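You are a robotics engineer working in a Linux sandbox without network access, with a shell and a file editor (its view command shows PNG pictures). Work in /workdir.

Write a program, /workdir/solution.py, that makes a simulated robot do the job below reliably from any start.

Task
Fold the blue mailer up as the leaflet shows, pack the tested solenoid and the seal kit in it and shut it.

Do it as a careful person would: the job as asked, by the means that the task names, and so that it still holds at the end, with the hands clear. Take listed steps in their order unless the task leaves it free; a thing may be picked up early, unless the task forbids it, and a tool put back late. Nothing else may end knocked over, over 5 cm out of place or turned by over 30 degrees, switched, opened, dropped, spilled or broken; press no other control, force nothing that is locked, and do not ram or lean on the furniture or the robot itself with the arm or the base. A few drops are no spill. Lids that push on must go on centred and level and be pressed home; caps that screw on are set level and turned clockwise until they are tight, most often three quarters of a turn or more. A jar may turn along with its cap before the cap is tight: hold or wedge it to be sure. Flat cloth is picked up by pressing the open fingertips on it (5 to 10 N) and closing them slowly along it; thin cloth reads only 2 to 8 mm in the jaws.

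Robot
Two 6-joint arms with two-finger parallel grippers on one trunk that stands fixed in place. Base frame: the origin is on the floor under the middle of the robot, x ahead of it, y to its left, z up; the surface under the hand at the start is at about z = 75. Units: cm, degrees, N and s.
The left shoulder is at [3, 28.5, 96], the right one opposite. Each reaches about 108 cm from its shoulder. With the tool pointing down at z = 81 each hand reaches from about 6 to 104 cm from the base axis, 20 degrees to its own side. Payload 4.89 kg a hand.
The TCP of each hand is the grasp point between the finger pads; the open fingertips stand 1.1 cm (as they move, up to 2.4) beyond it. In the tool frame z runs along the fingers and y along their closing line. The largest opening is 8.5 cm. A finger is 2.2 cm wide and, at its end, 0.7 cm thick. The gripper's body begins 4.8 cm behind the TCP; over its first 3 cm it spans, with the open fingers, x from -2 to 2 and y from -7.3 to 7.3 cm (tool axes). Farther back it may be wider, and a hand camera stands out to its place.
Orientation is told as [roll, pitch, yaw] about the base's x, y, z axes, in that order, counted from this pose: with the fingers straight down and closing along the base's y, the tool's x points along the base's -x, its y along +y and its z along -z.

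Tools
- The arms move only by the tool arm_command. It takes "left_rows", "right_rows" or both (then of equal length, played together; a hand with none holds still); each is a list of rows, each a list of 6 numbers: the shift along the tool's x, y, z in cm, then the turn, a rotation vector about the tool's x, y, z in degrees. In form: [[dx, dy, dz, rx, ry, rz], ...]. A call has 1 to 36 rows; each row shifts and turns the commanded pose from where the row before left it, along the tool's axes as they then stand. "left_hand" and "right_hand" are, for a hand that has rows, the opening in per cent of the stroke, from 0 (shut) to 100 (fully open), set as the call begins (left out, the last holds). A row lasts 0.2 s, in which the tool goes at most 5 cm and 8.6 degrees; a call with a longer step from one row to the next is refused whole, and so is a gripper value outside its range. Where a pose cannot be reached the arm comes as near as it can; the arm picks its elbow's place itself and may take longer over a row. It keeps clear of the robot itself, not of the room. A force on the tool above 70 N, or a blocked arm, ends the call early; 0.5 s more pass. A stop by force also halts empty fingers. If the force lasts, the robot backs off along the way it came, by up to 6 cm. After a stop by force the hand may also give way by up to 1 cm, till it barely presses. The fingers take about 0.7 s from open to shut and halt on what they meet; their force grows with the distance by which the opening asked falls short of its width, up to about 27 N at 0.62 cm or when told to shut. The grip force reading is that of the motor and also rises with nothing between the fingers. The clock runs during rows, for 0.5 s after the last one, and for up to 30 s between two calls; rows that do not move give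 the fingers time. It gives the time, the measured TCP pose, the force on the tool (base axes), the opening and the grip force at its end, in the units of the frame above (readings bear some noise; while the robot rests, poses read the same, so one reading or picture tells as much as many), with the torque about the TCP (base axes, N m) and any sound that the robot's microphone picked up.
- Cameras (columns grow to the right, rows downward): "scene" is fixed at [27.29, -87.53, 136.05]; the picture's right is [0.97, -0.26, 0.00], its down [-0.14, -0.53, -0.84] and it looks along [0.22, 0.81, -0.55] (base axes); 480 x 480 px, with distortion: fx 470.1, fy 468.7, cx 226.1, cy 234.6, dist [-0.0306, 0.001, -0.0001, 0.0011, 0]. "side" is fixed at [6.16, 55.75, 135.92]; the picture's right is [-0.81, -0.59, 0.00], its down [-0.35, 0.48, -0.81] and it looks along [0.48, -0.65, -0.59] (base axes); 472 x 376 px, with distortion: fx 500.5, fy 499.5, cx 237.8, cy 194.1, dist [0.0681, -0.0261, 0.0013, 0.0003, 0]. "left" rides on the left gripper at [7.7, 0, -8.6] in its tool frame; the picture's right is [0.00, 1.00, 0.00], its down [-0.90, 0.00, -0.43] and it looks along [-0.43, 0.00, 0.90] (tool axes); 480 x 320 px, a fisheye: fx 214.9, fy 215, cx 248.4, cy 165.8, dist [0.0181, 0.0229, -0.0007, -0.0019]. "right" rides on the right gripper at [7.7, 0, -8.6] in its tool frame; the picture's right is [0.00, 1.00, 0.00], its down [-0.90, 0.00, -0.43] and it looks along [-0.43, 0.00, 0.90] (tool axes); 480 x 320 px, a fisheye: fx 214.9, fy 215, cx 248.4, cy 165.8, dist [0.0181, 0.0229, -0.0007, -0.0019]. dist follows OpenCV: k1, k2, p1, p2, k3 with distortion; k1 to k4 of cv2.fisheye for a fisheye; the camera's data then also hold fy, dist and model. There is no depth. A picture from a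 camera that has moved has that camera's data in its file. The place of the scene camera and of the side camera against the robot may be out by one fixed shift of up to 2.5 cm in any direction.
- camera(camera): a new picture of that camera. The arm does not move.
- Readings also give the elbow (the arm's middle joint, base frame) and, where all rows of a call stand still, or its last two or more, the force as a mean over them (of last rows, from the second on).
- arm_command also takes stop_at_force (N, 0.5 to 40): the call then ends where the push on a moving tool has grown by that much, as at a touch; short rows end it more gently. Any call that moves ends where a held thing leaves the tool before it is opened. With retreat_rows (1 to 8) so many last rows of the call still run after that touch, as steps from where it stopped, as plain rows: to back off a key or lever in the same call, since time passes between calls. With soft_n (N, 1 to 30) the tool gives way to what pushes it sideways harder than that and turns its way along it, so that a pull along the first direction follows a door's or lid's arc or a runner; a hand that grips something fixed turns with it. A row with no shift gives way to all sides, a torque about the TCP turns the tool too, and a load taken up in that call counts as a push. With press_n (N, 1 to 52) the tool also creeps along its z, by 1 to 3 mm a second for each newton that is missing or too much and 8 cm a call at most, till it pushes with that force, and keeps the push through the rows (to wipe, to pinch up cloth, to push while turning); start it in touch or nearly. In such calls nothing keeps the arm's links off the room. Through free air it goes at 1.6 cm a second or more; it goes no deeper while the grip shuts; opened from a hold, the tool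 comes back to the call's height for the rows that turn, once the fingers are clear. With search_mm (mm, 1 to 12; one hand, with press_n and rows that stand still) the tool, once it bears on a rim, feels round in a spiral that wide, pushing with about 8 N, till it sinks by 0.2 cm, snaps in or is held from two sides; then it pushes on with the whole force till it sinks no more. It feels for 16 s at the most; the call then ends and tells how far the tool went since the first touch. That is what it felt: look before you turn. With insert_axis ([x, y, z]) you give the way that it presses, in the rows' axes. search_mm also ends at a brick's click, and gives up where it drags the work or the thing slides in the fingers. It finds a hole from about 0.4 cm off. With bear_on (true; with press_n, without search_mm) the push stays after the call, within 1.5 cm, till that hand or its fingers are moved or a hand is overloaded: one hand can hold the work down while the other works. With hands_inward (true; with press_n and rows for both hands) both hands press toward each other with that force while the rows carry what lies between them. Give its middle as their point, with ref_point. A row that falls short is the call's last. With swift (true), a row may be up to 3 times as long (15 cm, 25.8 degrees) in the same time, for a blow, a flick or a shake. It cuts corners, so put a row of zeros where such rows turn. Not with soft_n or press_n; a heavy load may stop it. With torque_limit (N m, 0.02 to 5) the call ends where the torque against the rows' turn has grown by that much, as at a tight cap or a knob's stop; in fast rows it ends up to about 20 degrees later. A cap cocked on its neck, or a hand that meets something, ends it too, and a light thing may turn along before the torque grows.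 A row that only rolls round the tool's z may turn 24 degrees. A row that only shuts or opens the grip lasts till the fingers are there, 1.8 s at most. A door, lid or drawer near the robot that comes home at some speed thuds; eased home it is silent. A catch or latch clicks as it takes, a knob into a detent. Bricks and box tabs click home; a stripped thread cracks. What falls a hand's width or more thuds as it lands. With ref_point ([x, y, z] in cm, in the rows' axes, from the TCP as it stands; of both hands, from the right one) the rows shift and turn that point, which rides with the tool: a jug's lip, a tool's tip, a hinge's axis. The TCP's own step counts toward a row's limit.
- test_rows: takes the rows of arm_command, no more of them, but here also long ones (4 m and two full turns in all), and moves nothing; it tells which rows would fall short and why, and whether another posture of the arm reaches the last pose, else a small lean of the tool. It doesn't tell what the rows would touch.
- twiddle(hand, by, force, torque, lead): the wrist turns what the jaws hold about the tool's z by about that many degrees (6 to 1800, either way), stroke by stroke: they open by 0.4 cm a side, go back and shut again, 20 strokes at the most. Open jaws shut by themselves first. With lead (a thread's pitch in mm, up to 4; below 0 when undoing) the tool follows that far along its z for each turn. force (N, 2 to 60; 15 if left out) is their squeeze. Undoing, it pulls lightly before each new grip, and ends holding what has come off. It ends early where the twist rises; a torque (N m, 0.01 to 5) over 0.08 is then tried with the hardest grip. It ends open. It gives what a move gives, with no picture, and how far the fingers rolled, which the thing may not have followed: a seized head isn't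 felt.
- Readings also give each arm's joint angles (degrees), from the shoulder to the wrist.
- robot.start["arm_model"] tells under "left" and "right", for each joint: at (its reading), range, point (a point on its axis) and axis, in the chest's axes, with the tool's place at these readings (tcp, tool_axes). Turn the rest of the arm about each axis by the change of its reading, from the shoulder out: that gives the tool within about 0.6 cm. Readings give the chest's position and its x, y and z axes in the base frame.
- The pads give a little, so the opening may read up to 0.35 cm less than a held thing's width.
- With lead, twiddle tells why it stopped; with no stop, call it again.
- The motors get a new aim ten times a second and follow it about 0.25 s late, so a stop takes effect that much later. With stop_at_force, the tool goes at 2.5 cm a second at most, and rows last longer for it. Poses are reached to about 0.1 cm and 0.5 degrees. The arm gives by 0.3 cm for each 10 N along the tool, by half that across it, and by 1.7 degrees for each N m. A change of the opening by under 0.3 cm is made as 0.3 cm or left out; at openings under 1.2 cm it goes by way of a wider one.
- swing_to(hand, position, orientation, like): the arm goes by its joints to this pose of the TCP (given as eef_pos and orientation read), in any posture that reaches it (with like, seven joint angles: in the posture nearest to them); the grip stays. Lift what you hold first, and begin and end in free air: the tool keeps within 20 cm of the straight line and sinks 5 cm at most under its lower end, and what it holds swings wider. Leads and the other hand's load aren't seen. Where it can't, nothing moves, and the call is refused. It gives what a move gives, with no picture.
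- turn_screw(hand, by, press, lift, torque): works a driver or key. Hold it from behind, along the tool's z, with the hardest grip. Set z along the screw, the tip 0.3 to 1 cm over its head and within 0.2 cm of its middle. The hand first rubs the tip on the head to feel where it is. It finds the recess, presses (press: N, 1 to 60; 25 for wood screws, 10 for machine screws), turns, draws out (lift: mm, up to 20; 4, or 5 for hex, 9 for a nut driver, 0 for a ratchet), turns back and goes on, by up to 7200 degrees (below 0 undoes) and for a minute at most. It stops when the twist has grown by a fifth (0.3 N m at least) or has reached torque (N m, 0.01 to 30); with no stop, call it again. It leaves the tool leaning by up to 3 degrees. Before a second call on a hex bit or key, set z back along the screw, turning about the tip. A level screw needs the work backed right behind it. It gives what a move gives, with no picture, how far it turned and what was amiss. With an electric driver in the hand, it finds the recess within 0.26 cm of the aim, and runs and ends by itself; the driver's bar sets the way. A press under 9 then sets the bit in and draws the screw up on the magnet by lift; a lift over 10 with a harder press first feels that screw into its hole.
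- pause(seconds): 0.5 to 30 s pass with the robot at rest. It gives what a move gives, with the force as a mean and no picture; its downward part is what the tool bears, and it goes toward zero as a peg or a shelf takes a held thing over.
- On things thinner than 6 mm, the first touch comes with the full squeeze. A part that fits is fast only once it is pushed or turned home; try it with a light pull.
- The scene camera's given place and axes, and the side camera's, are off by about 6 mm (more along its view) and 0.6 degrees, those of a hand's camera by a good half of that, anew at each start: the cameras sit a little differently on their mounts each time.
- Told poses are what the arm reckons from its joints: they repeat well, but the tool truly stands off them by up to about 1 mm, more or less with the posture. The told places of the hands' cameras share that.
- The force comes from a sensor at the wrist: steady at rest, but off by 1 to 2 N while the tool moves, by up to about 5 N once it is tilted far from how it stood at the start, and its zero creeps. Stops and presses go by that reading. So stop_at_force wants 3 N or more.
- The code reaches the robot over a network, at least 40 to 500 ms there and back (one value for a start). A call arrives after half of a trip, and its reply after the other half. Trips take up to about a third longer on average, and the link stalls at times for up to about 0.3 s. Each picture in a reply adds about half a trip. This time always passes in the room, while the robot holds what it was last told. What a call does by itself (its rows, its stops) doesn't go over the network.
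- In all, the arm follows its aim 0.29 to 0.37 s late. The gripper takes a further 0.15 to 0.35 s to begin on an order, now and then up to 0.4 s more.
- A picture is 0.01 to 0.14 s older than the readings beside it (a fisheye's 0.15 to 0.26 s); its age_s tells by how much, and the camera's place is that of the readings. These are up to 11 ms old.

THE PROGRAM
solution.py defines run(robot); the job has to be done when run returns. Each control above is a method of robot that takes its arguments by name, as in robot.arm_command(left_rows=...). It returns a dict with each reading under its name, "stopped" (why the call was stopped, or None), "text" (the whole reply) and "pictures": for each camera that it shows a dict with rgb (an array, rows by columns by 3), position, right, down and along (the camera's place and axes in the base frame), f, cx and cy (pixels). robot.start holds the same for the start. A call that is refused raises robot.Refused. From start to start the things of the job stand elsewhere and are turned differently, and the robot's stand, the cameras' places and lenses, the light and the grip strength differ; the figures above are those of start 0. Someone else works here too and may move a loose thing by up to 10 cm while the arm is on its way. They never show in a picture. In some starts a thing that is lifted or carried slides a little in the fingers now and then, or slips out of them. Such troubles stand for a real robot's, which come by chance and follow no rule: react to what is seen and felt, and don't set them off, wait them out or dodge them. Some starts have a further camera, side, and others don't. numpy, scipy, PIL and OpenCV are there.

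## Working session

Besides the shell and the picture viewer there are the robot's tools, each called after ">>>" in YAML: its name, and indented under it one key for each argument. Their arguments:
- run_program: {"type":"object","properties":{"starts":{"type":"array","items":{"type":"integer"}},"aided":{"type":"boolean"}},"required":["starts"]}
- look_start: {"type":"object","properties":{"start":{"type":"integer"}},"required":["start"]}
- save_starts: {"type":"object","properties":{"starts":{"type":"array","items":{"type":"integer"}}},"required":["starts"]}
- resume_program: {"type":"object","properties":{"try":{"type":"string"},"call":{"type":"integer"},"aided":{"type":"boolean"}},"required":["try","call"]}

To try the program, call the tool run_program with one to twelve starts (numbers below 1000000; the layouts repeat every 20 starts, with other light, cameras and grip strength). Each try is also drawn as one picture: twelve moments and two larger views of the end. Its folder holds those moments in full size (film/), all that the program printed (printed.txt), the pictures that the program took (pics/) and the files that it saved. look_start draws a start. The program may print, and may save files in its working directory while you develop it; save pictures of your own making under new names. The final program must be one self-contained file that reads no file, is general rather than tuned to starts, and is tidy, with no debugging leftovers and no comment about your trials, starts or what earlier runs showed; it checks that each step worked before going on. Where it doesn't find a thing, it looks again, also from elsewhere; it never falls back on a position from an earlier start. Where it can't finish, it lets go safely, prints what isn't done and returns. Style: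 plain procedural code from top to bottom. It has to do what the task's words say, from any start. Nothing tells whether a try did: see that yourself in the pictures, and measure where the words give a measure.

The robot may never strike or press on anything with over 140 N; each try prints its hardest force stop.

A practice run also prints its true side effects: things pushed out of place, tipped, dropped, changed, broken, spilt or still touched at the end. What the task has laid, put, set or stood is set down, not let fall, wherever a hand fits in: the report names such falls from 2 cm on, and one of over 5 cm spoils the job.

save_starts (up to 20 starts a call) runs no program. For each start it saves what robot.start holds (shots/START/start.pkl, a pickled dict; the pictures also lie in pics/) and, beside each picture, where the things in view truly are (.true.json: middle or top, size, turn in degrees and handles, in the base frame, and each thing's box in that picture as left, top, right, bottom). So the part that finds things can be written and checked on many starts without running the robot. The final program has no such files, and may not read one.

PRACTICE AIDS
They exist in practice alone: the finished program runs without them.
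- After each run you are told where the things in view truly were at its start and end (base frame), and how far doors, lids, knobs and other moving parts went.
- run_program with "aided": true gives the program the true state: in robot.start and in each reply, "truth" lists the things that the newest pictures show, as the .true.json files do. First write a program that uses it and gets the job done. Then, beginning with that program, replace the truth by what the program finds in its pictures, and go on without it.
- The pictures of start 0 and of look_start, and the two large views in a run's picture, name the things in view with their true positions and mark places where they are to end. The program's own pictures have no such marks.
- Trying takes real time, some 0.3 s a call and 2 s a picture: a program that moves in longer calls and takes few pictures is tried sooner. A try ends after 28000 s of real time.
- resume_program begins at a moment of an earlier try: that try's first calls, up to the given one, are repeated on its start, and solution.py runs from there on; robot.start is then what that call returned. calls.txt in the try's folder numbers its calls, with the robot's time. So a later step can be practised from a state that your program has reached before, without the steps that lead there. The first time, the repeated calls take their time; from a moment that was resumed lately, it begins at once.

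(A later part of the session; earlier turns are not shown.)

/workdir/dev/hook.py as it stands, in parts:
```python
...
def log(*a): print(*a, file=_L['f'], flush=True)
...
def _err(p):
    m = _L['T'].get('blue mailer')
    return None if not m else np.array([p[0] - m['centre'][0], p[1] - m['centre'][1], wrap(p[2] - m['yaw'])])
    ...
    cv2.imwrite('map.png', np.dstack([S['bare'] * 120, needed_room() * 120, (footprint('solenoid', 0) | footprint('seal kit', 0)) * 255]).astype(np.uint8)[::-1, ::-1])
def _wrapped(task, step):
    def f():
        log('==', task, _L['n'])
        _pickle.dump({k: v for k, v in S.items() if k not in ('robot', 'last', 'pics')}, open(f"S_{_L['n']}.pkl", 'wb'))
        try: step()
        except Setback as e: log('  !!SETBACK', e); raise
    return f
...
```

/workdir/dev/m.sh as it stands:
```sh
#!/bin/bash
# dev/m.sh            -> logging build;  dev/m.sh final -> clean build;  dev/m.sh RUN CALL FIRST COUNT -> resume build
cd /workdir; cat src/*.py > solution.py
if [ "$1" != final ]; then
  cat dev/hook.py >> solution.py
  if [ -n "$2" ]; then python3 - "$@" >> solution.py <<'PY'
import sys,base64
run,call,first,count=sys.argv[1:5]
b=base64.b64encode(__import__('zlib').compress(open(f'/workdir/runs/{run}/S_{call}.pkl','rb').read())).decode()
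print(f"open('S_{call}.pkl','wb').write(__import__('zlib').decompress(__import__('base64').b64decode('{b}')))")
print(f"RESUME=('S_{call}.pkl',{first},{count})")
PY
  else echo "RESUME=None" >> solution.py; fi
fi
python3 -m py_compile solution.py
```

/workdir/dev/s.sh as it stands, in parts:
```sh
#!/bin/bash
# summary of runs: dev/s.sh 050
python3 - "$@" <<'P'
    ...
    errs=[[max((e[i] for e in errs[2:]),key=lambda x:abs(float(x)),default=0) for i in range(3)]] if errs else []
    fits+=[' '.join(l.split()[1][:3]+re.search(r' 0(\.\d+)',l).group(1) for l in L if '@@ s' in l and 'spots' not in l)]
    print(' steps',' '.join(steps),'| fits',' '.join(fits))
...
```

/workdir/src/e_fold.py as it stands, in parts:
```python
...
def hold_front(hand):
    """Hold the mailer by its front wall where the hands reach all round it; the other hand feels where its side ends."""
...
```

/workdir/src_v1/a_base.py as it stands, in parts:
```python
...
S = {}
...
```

>>> resume_program:
  try: "056_start19"
  call: 309
  aided: true

```text
start 19: the program ran to its end; ended at 794 s after 10 calls; force stops 0; side effects: post box front is still touched; picture: runs/059_start19/film.png
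truly, at the start (base frame, cm): blue mailer middle [49.1, -4.4, 75.1], turned 146.0 degrees; tested solenoid middle [52.2, 22.4, 76.2], turned -106.0 degrees; blue mailer inside top [48.9, -4.7, 75.3], turned 146.0 degrees; seal kit middle [41.4, -38.7, 75.9], turned -67.0 degrees; blue mailer left lid wing middle [48.2, -25.0, 75.1], turned to 0.0 degrees (shut 90.0, open 0.0); blue mailer left back ear middle [53.8, -18.1, 75.1], turned to 0.0 degrees (shut 90.0, open 0.0); blue mailer left inner wall middle [65.5, -15.3, 75.1], turned to 0.0 degrees (shut 90.0, open 0.0); blue mailer left wall top middle [62.6, -13.4, 75.1], turned to 0.0 degrees (shut 90.0, open 0.0); blue mailer left outer wall middle [59.6, -11.4, 75.1], turned to -0.0 degrees (shut 90.0, open 0.0); blue mailer lid middle [39.3, -19.1, 75.1], turned to -0.0 degrees (shut 90.0, open 0.0); blue mailer back wall middle [44.2, -11.8, 75.1], turned to -0.0 degrees (shut 90.0, open 0.0); blue mailer tuck flap middle [34.7, -26.1, 75.1], turned to -0.0 degrees (shut 90.0, open 0.0); blue mailer front wall middle [54.0, 3.0, 75.1], turned to 0.0 degrees (shut 90.0, open 0.0); red spool middle [43.5, -50.1, 77.6], turned -90.0 degrees; blue mailer right front ear middle [44.4, 9.3, 75.1], turned to -0.0 degrees (shut 90.0, open 0.0); blue mailer left front ear middle [63.5, -3.5, 75.1], turned to -0.0 degrees (shut 90.0, open 0.0)
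truly, at the end (base frame, cm): blue mailer middle [50.0, -6.8, 75.2], turned -90.0 degrees; tested solenoid middle [61.2, 23.7, 76.2], turned -81.0 degrees; blue mailer inside top [50.4, -6.8, 75.3], turned -90.0 degrees; seal kit middle [53.0, -52.5, 75.9], turned 0.0 degrees; blue mailer front wall middle [44.4, -6.8, 78.4], turned to 89.7 degrees (shut 90.0, open 0.0); blue mailer right inner wall middle [50.0, -17.2, 82.2], turned to 71.6 degrees (shut 90.0, open 0.0); blue mailer left front ear middle [46.9, 2.2, 78.3], turned to 89.6 degrees (shut 90.0, open 0.0); blue mailer right lid wing middle [55.9, -17.3, 87.2], turned to 10.9 degrees (shut 90.0, open 0.0); blue mailer right wall top middle [50.0, -20.1, 80.7], turned to 34.8 degrees (shut 90.0, open 0.0); blue mailer right front ear middle [46.8, -15.8, 78.4], turned to 89.1 degrees (shut 90.0, open 0.0); blue mailer right outer wall middle [50.0, -18.1, 77.8], turned to 51.7 degrees (shut 90.0, open 0.0); blue mailer left back ear middle [53.4, 2.3, 78.4], turned to 87.0 degrees (shut 90.0, open 0.0); blue mailer left outer wall middle [50.0, 5.8, 75.2], turned to 0.6 degrees (shut 90.0, open 0.0); blue mailer lid middle [56.4, -6.8, 87.2], turned to 0.9 degrees (shut 90.0, open 0.0); blue mailer back wall middle [55.9, -6.8, 78.4], turned to 86.5 degrees (shut 90.0, open 0.0); blue mailer left wall top middle [50.1, 9.4, 75.2], turned to 0.2 degrees (shut 90.0, open 0.0)
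truly, parts that move: blue mailer left lid wing turns from 90 (shut) to 0 (open) degrees: 0 at the start, 0 to 0 on the way, 0 at the end; blue mailer left back ear turns from 90 (shut) to 0 (open) degrees: 0 at the start, 0 to 87.1 on the way, 87 at the end; blue mailer left inner wall turns from 90 (shut) to 0 (open) degrees: 0 at the start, 0 to 0 on the way, 0 at the end; blue mailer left wall top turns from 90 (shut) to 0 (open) degrees: 0 at the start, 0 to 0.2 on the way, 0.2 at the end; blue mailer left outer wall turns from 90 (shut) to 0 (open) degrees: -0 at the start, -0 to 0.9 on the way, 0.6 at the end; blue mailer lid turns from 90 (shut) to 0 (open) degrees: -0 at the start, -0 to 0.9 on the way, 0.9 at the end; blue mailer back wall turns from 90 (shut) to 0 (open) degrees: -0 at the start, -0 to 86.6 on the way, 86.5 at the end; blue mailer tuck flap turns from 90 (shut) to 0 (open) degrees: -0 at the start, -0 to -0 on the way, -0 at the end
The mailer is folded, packed and shut.
```

```bash
cd /workdir; cut -c1-150 runs/059*/log.txt
```

```text
== x 287
#310 _x.x.grip | r 9.0,-1.6,1.5 F-1,1,1 w1.96 || BW=87 FW=90 LBE=87 LFE=90 RFE=90 RIW=116 RLW=11 ROW=90 RWT=59 box[50.0,-6.8,75.2]-90 kit[53.0,-52.5,7
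#311 _x.x | r 9.2,-1.6,1.8 F-2,-0,-1 w2.0 || RIW=119
#312 _x.x | r 9.3,-1.6,1.9 F-10,-2,0 w1.24 || box[50.0,-7.2,75.3]-90t1
#313 _x.x | r 9.2,-1.6,1.6 F-11,-2,6 w1.28
#314 _x.x | r 9.2,-1.6,1.6 F-9,-5,15 w1.28 || RWT=62
#315 _x.x | r 9.2,-1.5,1.3 F-8,-3,21 w1.28 || RIW=116
#316 _x.x | r 9.2,-1.5,0.9 F-6,-4,23 w1.28 || RWT=65
#317 _x.x | r 9.2,-1.6,1.1 F-9,0,3 w1.24
#318 _x.x.grip | r 9.0,-1.6,1.1 F-1,0,0 w3.04 || RIW=113 RWT=57 box[50.0,-6.8,75.2]-90
#319 _x.x.rise | r 9.1,-1.6,9.4 F-0,0,-0 w3.04 || RIW=72 ROW=52 RWT=35
```

```bash
cd /workdir; python3 - <<'P'
s=open('dev/hook.py').read()
s=s.replace("def _wrapped(task","_hold_front = hold_front\ndef hold_front(hand):\n    _hold_front(hand); log('  @@ felt', _err(S['box']))\ndef _wrapped(task",1)
open('dev/hook.py','w').write(s)
s=open('dev/s.sh').read()
s=s.replace("    st={}\n","    print(' felt',' '.join(l.split('[')[1].split()[1] for l in L if '@@ felt' in l))\n    st={}\n",1).replace("'@@ s' in l","re.search('@@ s[oe]',l)")
open('dev/s.sh','w').write(s)
P
dev/m.sh
```

```text
(no output)
```

>>> run_program:
  starts: [17,19,2,7]
  aided: true

```text
start 17: the program ran to its end; ended at 1115 s after 424 calls; force stops 0; side effects: none; picture: runs/060_start17/film.png
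truly, at the start (base frame, cm): blue mailer middle [56.6, -12.9, 75.1], turned 68.0 degrees; tested solenoid middle [43.9, 19.9, 76.2], turned -11.0 degrees; blue mailer inside top [56.2, -12.8, 75.3], turned 68.0 degrees; seal kit middle [33.1, -44.6, 75.9], turned 66.0 degrees; blue mailer right inner wall middle [63.9, 5.4, 75.1], turned to 0.0 degrees (shut 90.0, open 0.0); blue mailer right wall top middle [62.6, 2.1, 75.1], turned to 0.0 degrees (shut 90.0, open 0.0); blue mailer right outer wall middle [61.2, -1.2, 75.1], turned to -0.0 degrees (shut 90.0, open 0.0); blue mailer right front ear middle [69.0, -5.5, 75.1], turned to -0.0 degrees (shut 90.0, open 0.0); blue mailer right back ear middle [52.7, 1.0, 75.1], turned to 0.0 degrees (shut 90.0, open 0.0); blue mailer right lid wing middle [44.1, 3.5, 75.1], turned to 0.0 degrees (shut 90.0, open 0.0); leaflet middle [82.8, -15.9, 88.3], turned -94.0 degrees; blue mailer front wall middle [64.8, -16.2, 75.1], turned to 0.0 degrees (shut 90.0, open 0.0); blue mailer back wall middle [48.3, -9.6, 75.1], turned to -0.0 degrees (shut 90.0, open 0.0); blue mailer left front ear middle [60.5, -26.8, 75.1], turned to -0.0 degrees (shut 90.0, open 0.0); blue mailer left inner wall middle [49.3, -31.2, 75.1], turned to 0.0 degrees (shut 90.0, open 0.0); red spool middle [43.5, -55.1, 77.6], turned -90.0 degrees
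truly, at the end (base frame, cm): blue mailer middle [50.5, -7.1, 75.1], turned -90.0 degrees; tested solenoid middle [51.1, -3.6, 76.5], turned 90.0 degrees; blue mailer inside top [50.9, -7.1, 75.3], turned -90.0 degrees; seal kit middle [50.5, -9.2, 76.2], turned 179.0 degrees; blue mailer left wall top middle [50.6, 1.9, 81.6], turned to 92.8 degrees (shut 90.0, open 0.0); blue mailer right wall top middle [50.5, -16.1, 81.6], turned to 93.7 degrees (shut 90.0, open 0.0); blue mailer right lid wing middle [50.6, -15.3, 79.0], turned to 90.1 degrees (shut 90.0, open 0.0); blue mailer left lid wing middle [50.7, 1.1, 79.0], turned to 90.7 degrees (shut 90.0, open 0.0); blue mailer right back ear middle [53.6, -16.1, 78.2], turned to 89.5 degrees (shut 90.0, open 0.0); blue mailer left back ear middle [53.7, 1.9, 78.2], turned to 89.5 degrees (shut 90.0, open 0.0); blue mailer left outer wall middle [50.6, 2.3, 78.4], turned to 89.6 degrees (shut 90.0, open 0.0); blue mailer right outer wall middle [50.5, -16.4, 78.4], turned to 89.6 degrees (shut 90.0, open 0.0); blue mailer left inner wall middle [50.6, 1.5, 78.4], turned to 86.6 degrees (shut 90.0, open 0.0); blue mailer right inner wall middle [50.5, -15.7, 78.4], turned to 85.7 degrees (shut 90.0, open 0.0); blue mailer left front ear middle [47.4, 1.9, 78.3], turned to 89.5 degrees (shut 90.0, open 0.0); blue mailer right front ear middle [47.3, -16.1, 78.3], turned to 89.5 degrees (shut 90.0, open 0.0)
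truly, parts that move: blue mailer right inner wall turns from 90 (shut) to 0 (open) degrees: 0 at the start, 0 to 101.4 on the way, 85.7 at the end; blue mailer right wall top turns from 90 (shut) to 0 (open) degrees: 0 at the start, -0.7 to 96.9 on the way, 93.7 at the end; blue mailer right outer wall turns from 90 (shut) to 0 (open) degrees: -0 at the start, -0.9 to 90.5 on the way, 89.6 at the end; blue mailer right front ear turns from 90 (shut) to 0 (open) degrees: -0 at the start, -74.5 to 169 on the way, 89.5 at the end; blue mailer right back ear turns from 90 (shut) to 0 (open) degrees: 0 at the start, -77.8 to 169.3 on the way, 89.5 at the end; blue mailer right lid wing turns from 90 (shut) to 0 (open) degrees: 0 at the start, -17.3 to 169.7 on the way, 90.1 at the end; blue mailer front wall turns from 90 (shut) to 0 (open) degrees: 0 at the start, 0 to 160.1 on the way, 89.2 at the end; blue mailer back wall turns from 90 (shut) to 0 (open) degrees: -0 at the start, -0 to 163.1 on the way, 91.2 at the end
Setback on the way to line up the blank: the mailer is caught on something
The mailer is folded, packed and shut.

start 19: the program ran to its end; ended at 1152 s after 475 calls; force stops 1, the hardest at 70 N; side effects: none; picture: runs/060_start19/film.png
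truly, at the start (base frame, cm): blue mailer middle [49.1, -4.4, 75.1], turned 146.0 degrees; tested solenoid middle [52.2, 22.4, 76.2], turned -106.0 degrees; blue mailer inside top [48.9, -4.7, 75.3], turned 146.0 degrees; seal kit middle [41.4, -38.7, 75.9], turned -67.0 degrees; blue mailer left lid wing middle [48.2, -25.0, 75.1], turned to 0.0 degrees (shut 90.0, open 0.0); blue mailer left back ear middle [53.8, -18.1, 75.1], turned to 0.0 degrees (shut 90.0, open 0.0); blue mailer left inner wall middle [65.5, -15.3, 75.1], turned to 0.0 degrees (shut 90.0, open 0.0); blue mailer left wall top middle [62.6, -13.4, 75.1], turned to 0.0 degrees (shut 90.0, open 0.0); blue mailer left outer wall middle [59.6, -11.4, 75.1], turned to -0.0 degrees (shut 90.0, open 0.0); blue mailer lid middle [39.3, -19.1, 75.1], turned to -0.0 degrees (shut 90.0, open 0.0); blue mailer back wall middle [44.2, -11.8, 75.1], turned to -0.0 degrees (shut 90.0, open 0.0); blue mailer tuck flap middle [34.7, -26.1, 75.1], turned to -0.0 degrees (shut 90.0, open 0.0); blue mailer front wall middle [54.0, 3.0, 75.1], turned to 0.0 degrees (shut 90.0, open 0.0); red spool middle [43.5, -50.1, 77.6], turned -90.0 degrees; blue mailer right front ear middle [44.4, 9.3, 75.1], turned to -0.0 degrees (shut 90.0, open 0.0); blue mailer left front ear middle [63.5, -3.5, 75.1], turned to -0.0 degrees (shut 90.0, open 0.0)
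truly, at the end (base frame, cm): blue mailer middle [50.7, -12.5, 75.1], turned -91.0 degrees; tested solenoid middle [50.8, -8.9, 76.5], turned -90.0 degrees; blue mailer inside top [51.1, -12.5, 75.3], turned -91.0 degrees; seal kit middle [50.9, -14.3, 76.2], turned -1.0 degrees; blue mailer right wall top middle [50.6, -21.5, 81.6], turned to 93.2 degrees (shut 90.0, open 0.0); blue mailer left wall top middle [50.8, -3.5, 81.6], turned to 92.2 degrees (shut 90.0, open 0.0); blue mailer right lid wing middle [50.7, -20.6, 79.0], turned to 91.4 degrees (shut 90.0, open 0.0); blue mailer right back ear middle [53.7, -21.6, 78.2], turned to 89.5 degrees (shut 90.0, open 0.0); blue mailer right outer wall middle [50.6, -21.9, 78.4], turned to 89.6 degrees (shut 90.0, open 0.0); blue mailer right inner wall middle [50.6, -21.1, 78.4], turned to 86.2 degrees (shut 90.0, open 0.0); blue mailer lid middle [50.7, -12.5, 81.4], turned to 91.3 degrees (shut 90.0, open 0.0); blue mailer right front ear middle [47.4, -21.5, 78.3], turned to 89.5 degrees (shut 90.0, open 0.0); blue mailer left lid wing middle [50.9, -4.3, 79.0], turned to 90.0 degrees (shut 90.0, open 0.0); blue mailer left outer wall middle [50.8, -3.1, 78.4], turned to 89.6 degrees (shut 90.0, open 0.0); blue mailer left back ear middle [53.9, -3.5, 78.2], turned to 89.5 degrees (shut 90.0, open 0.0); blue mailer left inner wall middle [50.8, -3.9, 78.4], turned to 87.2 degrees (shut 90.0, open 0.0)
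truly, parts that move: blue mailer left lid wing turns from 90 (shut) to 0 (open) degrees: 0 at the start, -17.5 to 169.9 on the way, 90 at the end; blue mailer left back ear turns from 90 (shut) to 0 (open) degrees: 0 at the start, -76.5 to 167.4 on the way, 89.5 at the end; blue mailer left inner wall turns from 90 (shut) to 0 (open) degrees: 0 at the start, 0 to 101.8 on the way, 87.2 at the end; blue mailer left wall top turns from 90 (shut) to 0 (open) degrees: 0 at the start, 0 to 99.4 on the way, 92.2 at the end; blue mailer left outer wall turns from 90 (shut) to 0 (open) degrees: -0 at the start, -0.1 to 90.4 on the way, 89.6 at the end; blue mailer lid turns from 90 (shut) to 0 (open) degrees: -0 at the start, -1.4 to 91.3 on the way, 91.3 at the end; blue mailer back wall turns from 90 (shut) to 0 (open) degrees: -0 at the start, -0.1 to 162.9 on the way, 91.1 at the end; blue mailer tuck flap turns from 90 (shut) to 0 (open) degrees: -0 at the start, -15.7 to 115.2 on the way, 88.3 at the end
Setback on the way to fold the front wall up: stopped in row 4 (right hand): the force on the tool passed its limit at 70 N (the readings are from after the stop); the commanded pose is now the measured one
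Setback on the way to pack the solenoid: the solenoid did not come to rest
The mailer is folded, packed and shut.

start 2: the program ran to its end; ended at 1115 s after 461 calls; force stops 1, the hardest at 70 N; side effects: none; picture: runs/060_start2/film.png
truly, at the start (base frame, cm): blue mailer middle [42.0, 6.9, 75.1], turned -91.0 degrees; tested solenoid middle [53.3, 23.4, 76.2], turned -97.0 degrees; blue mailer inside top [42.4, 6.9, 75.3], turned -91.0 degrees; seal kit middle [46.3, -26.9, 75.9], turned 48.0 degrees; red spool middle [43.5, -40.1, 77.6], turned -90.0 degrees; blue mailer left inner wall middle [42.5, 26.6, 75.1], turned to 0.0 degrees (shut 90.0, open 0.0); blue mailer left lid wing middle [59.9, 17.1, 75.1], turned to 0.0 degrees (shut 90.0, open 0.0); blue mailer left back ear middle [51.1, 18.2, 75.1], turned to 0.0 degrees (shut 90.0, open 0.0); blue mailer left wall top middle [42.4, 23.1, 75.1], turned to 0.0 degrees (shut 90.0, open 0.0); gold spool middle [43.5, -44.7, 77.5], turned -90.0 degrees; blue mailer right lid wing middle [59.5, -4.1, 75.1], turned to 0.0 degrees (shut 90.0, open 0.0); blue mailer left outer wall middle [42.3, 19.5, 75.1], turned to -0.0 degrees (shut 90.0, open 0.0); blue mailer right inner wall middle [41.6, -12.8, 75.1], turned to 0.0 degrees (shut 90.0, open 0.0); blue mailer right back ear middle [50.6, -4.8, 75.1], turned to 0.0 degrees (shut 90.0, open 0.0); black spool middle [43.5, -49.3, 77.4], turned -90.0 degrees; blue spring middle [36.0, -40.1, 76.7], turned -90.0 degrees
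truly, at the end (base frame, cm): blue mailer middle [51.2, 2.4, 75.1], turned -90.0 degrees; tested solenoid middle [51.3, 5.9, 76.5], turned -89.0 degrees; blue mailer inside top [51.6, 2.4, 75.3], turned -90.0 degrees; seal kit middle [51.5, 0.3, 76.2], turned 0.0 degrees; blue mailer right wall top middle [51.2, -6.6, 81.6], turned to 93.6 degrees (shut 90.0, open 0.0); blue mailer left wall top middle [51.2, 11.5, 81.6], turned to 93.0 degrees (shut 90.0, open 0.0); blue mailer right lid wing middle [51.3, -5.8, 79.0], turned to 89.8 degrees (shut 90.0, open 0.0); blue mailer left lid wing middle [51.3, 10.6, 79.0], turned to 91.7 degrees (shut 90.0, open 0.0); blue mailer right back ear middle [54.3, -6.6, 78.2], turned to 89.5 degrees (shut 90.0, open 0.0); blue mailer right outer wall middle [51.2, -6.9, 78.4], turned to 89.6 degrees (shut 90.0, open 0.0); blue mailer left back ear middle [54.3, 11.5, 78.2], turned to 89.5 degrees (shut 90.0, open 0.0); blue mailer left outer wall middle [51.2, 11.8, 78.4], turned to 89.6 degrees (shut 90.0, open 0.0); blue mailer right inner wall middle [51.2, -6.2, 78.4], turned to 85.7 degrees (shut 90.0, open 0.0); blue mailer left inner wall middle [51.2, 11.1, 78.4], turned to 86.4 degrees (shut 90.0, open 0.0); blue mailer right front ear middle [48.0, -6.6, 78.3], turned to 89.5 degrees (shut 90.0, open 0.0); blue mailer left front ear middle [48.0, 11.5, 78.3], turned to 89.5 degrees (shut 90.0, open 0.0)
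truly, parts that move: blue mailer left inner wall turns from 90 (shut) to 0 (open) degrees: 0 at the start, 0 to 109.7 on the way, 86.4 at the end; blue mailer left lid wing turns from 90 (shut) to 0 (open) degrees: 0 at the start, -17.5 to 172 on the way, 91.7 at the end; blue mailer left back ear turns from 90 (shut) to 0 (open) degrees: 0 at the start, -77.3 to 170.2 on the way, 89.5 at the end; blue mailer left wall top turns from 90 (shut) to 0 (open) degrees: 0 at the start, 0 to 99.5 on the way, 93 at the end; blue mailer right lid wing turns from 90 (shut) to 0 (open) degrees: 0 at the start, -17.3 to 170.1 on the way, 89.8 at the end; blue mailer left outer wall turns from 90 (shut) to 0 (open) degrees: -0 at the start, -0.1 to 90.4 on the way, 89.6 at the end; blue mailer right inner wall turns from 90 (shut) to 0 (open) degrees: 0 at the start, 0 to 104.6 on the way, 85.7 at the end; blue mailer right back ear turns from 90 (shut) to 0 (open) degrees: 0 at the start, -77.3 to 167.1 on the way, 89.5 at the end
Setback on the way to fold the front wall up: stopped in row 9 (right hand): the force on the tool passed its limit at 70 N (the readings are from after the stop); the commanded pose is now the measured one
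Setback on the way to pack the solenoid: the solenoid is not between the fingers
The mailer is folded, packed and shut.

start 7: the program ran to its end; ended at 984 s after 393 calls; force stops 0; side effects: none; picture: runs/060_start7/film.png
truly, at the start (base frame, cm): blue mailer middle [44.4, -5.0, 75.1], turned -93.0 degrees; tested solenoid middle [46.8, 24.2, 76.2], turned -30.0 degrees; blue mailer inside top [44.8, -5.0, 75.3], turned -93.0 degrees; seal kit middle [63.7, -37.6, 75.9], turned -158.0 degrees; blue mailer left back ear middle [53.7, 6.1, 75.1], turned to 0.0 degrees (shut 90.0, open 0.0); blue mailer left inner wall middle [45.3, 14.7, 75.1], turned to 0.0 degrees (shut 90.0, open 0.0); blue mailer left wall top middle [45.1, 11.1, 75.1], turned to 0.0 degrees (shut 90.0, open 0.0); blue mailer left outer wall middle [45.0, 7.6, 75.1], turned to -0.0 degrees (shut 90.0, open 0.0); blue mailer left lid wing middle [62.5, 4.8, 75.1], turned to 0.0 degrees (shut 90.0, open 0.0); red spool middle [48.5, -50.1, 77.6], turned -90.0 degrees; blue mailer left front ear middle [36.2, 6.8, 75.1], turned to -0.0 degrees (shut 90.0, open 0.0); blue mailer back wall middle [53.3, -5.4, 75.1], turned to -0.0 degrees (shut 90.0, open 0.0); gold spool middle [48.5, -54.7, 77.5], turned -90.0 degrees; blue mailer lid middle [62.0, -5.8, 75.1], turned to -0.0 degrees (shut 90.0, open 0.0); black spool middle [48.5, -59.3, 77.4], turned -90.0 degrees; blue spring middle [41.0, -50.1, 76.7], turned -90.0 degrees
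truly, at the end (base frame, cm): blue mailer middle [50.9, -6.7, 75.1], turned -90.0 degrees; tested solenoid middle [50.8, -3.1, 76.5], turned -89.0 degrees; blue mailer inside top [51.3, -6.7, 75.3], turned -90.0 degrees; seal kit middle [51.1, -8.7, 76.2], turned 179.0 degrees; blue mailer right wall top middle [50.9, -15.8, 81.6], turned to 93.0 degrees (shut 90.0, open 0.0); blue mailer left wall top middle [51.0, 2.3, 81.6], turned to 92.8 degrees (shut 90.0, open 0.0); blue mailer right lid wing middle [51.1, -14.9, 79.0], turned to 91.1 degrees (shut 90.0, open 0.0); blue mailer left lid wing middle [51.1, 1.4, 79.0], turned to 91.2 degrees (shut 90.0, open 0.0); blue mailer right back ear middle [54.0, -15.8, 78.2], turned to 89.5 degrees (shut 90.0, open 0.0); blue mailer left back ear middle [54.0, 2.3, 78.2], turned to 89.5 degrees (shut 90.0, open 0.0); blue mailer right outer wall middle [50.9, -16.1, 78.4], turned to 89.6 degrees (shut 90.0, open 0.0); blue mailer left outer wall middle [51.0, 2.6, 78.4], turned to 89.6 degrees (shut 90.0, open 0.0); blue mailer right inner wall middle [50.9, -15.4, 78.4], turned to 86.4 degrees (shut 90.0, open 0.0); blue mailer left inner wall middle [51.0, 1.9, 78.4], turned to 86.5 degrees (shut 90.0, open 0.0); blue mailer right front ear middle [47.7, -15.8, 78.3], turned to 89.5 degrees (shut 90.0, open 0.0); blue mailer left front ear middle [47.8, 2.3, 78.3], turned to 89.5 degrees (shut 90.0, open 0.0)
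truly, parts that move: blue mailer left back ear turns from 90 (shut) to 0 (open) degrees: 0 at the start, -75.8 to 168.9 on the way, 89.5 at the end; blue mailer left inner wall turns from 90 (shut) to 0 (open) degrees: 0 at the start, 0 to 110.2 on the way, 86.5 at the end; blue mailer left wall top turns from 90 (shut) to 0 (open) degrees: 0 at the start, 0 to 99.5 on the way, 92.8 at the end; blue mailer left outer wall turns from 90 (shut) to 0 (open) degrees: -0 at the start, -0 to 90.4 on the way, 89.6 at the end; blue mailer left lid wing turns from 90 (shut) to 0 (open) degrees: 0 at the start, -17.8 to 171.7 on the way, 91.2 at the end; blue mailer left front ear turns from 90 (shut) to 0 (open) degrees: -0 at the start, -67 to 171.1 on the way, 89.5 at the end; blue mailer back wall turns from 90 (shut) to 0 (open) degrees: -0 at the start, -0 to 162.8 on the way, 90.9 at the end; blue mailer lid turns from 90 (shut) to 0 (open) degrees: -0 at the start, -1.8 to 91.5 on the way, 91.5 at the end
The mailer is folded, packed and shut.
```

```bash
cd /workdir; dev/s.sh 060 | cut -c1-210
```

```text
##### 060_start17 The mailer is folded, packed and shut.
 steps 0 10 47 76 128 179 228 330 352 374 400 | fits min 0.91 sol.89 sea.85 sol.81 sol.14 sol.88 sol.82 sea.41 sea.87 sea.72
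 err .4/-.2/.7
 felt 0.07 -0.05 -0.08 -0.
     !!SETBACK the mailer is caught on something
 end LID91 TF88 BW91 LBE89 RBE90 FW90 LFE90 RFE90 RLW90 LOW90 RIW86 ROW90 RWT95 LLW91 LIW86 LWT94 clicks 4
##### 060_start19 The mailer is folded, packed and shut.
 steps 0 9 78 130 160 203 253 353 377 402 424 450 | fits min 0.94 sol.89 sea.91 sol.84 sea.85 sol.17 sol.84 sol.16 sol.81 sol.74 sea.45 sea.84 sea.75
 err .5/.4/-.6
 felt 0.12 -0.01 -0.08 0.12
   #154 front_wall.pry.press | l -2.6,-12.8,0.0 F-0,-0,1 | (r 1.1,2.8,0.5 F1,-2,4) !!STOP stopped in row 4 (right hand): the force on the tool passed its limit at 70
     !!SETBACK stopped in row 4 (right hand): the force on the tool passed its limit at 70 N (the readings are from after the stop); the commanded pose is now the measured one
     !!SETBACK the solenoid did not come to rest
 end TF88 LID91 BW91 LBE88 RBE89 FW90 LFE92 RFE91 RLW92 LOW90 RIW86 ROW90 RWT95 LLW90 LIW87 LWT94 clicks 4
##### 060_start2 The mailer is folded, packed and shut.
 steps 0 11 63 115 145 188 237 340 351 388 410 436 | fits min 0.90 sol.90 sea.90 sol.86 sea.85 sol.14 sol.84 sol.14 sol.37 sol.88 sol.88 sol.68 sea.42 sea.87 sea.68
 err .4/-.2/.7
 felt -0.04 -0.09 -0.08 0.02
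   #139 front_wall.pry.press | l -2.6,-12.9,0.1 F1,-1,-0 | (r 1.0,2.9,0.7 F1,0,4) !!STOP stopped in row 9 (right hand): the force on the tool passed its limit at 70 || box[50.2,2.2,75.1]-90
     !!SETBACK stopped in row 9 (right hand): the force on the tool passed its limit at 70 N (the readings are from after the stop); the commanded pose is now the measured one
     !!SETBACK the solenoid is not between the fingers
 end LID91 TF88 BW91 LBE90 RBE89 FW90 LFE89 RFE92 LLW92 RLW90 LOW90 RIW86 ROW90 RWT94 LIW86 LWT94 clicks 4
##### 060_start7 The mailer is folded, packed and shut.
 steps 0 10 46 98 150 199 298 320 342 368 | fits min 0.89 sol.89 sea.78 sol.89 sol.18 sol.82 sol.71 sea.44 sea.85 sea.74
 err .5/.2/10
 felt 0.01 -0.01 -0.04 0.03
 end LID92 TF88 BW91 LBE90 RBE90 FW90 LFE91 RFE91 LLW91 RLW91 LOW90 RIW86 ROW90 RWT95 LIW86 LWT94 clicks 4
```

```bash
cd /workdir; ls; wc -l src/*.py; cat dev/m.sh; ls runs | tail -20
```

```text
__pycache__
dev
pics
runs
shots
solution.py
src
src_v1
start0
tmp_a.png
v
   65 src/a_base.py
  292 src/b_vision.py
  210 src/c_motion.py
  248 src/d_table.py
  471 src/e_fold.py
   66 src/f_run.py
 1352 total
#!/bin/bash
# dev/m.sh            -> logging build;  dev/m.sh final -> clean build;  dev/m.sh RUN CALL FIRST COUNT -> resume build
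cd /workdir; cat src/*.py > solution.py
if [ "$1" != final ]; then
  cat dev/hook.py >> solution.py
  if [ -n "$2" ]; then python3 - "$@" >> solution.py <<'PY'
import sys,base64
run,call,first,count=sys.argv[1:5]
b=base64.b64encode(__import__('zlib').compress(open(f'/workdir/runs/{run}/S_{call}.pkl','rb').read())).decode()
print(f"open('S_{call}.pkl','wb').write(__import__('zlib').decompress(__import__('base64').b64decode('{b}')))")
print(f"RESUME=('S_{call}.pkl',{first},{count})")
PY
  else echo "RESUME=None" >> solution.py; fi
fi
python3 -m py_compile solution.py
053_start17
053_start3
053_start6
054_start17
054_start19
054_start3
054_start6
056_start17
056_start19
056_start3
056_start5
056_start6
056_start84
057_start19
058_start19
059_start19
060_start17
060_start19
060_start2
060_start7
```

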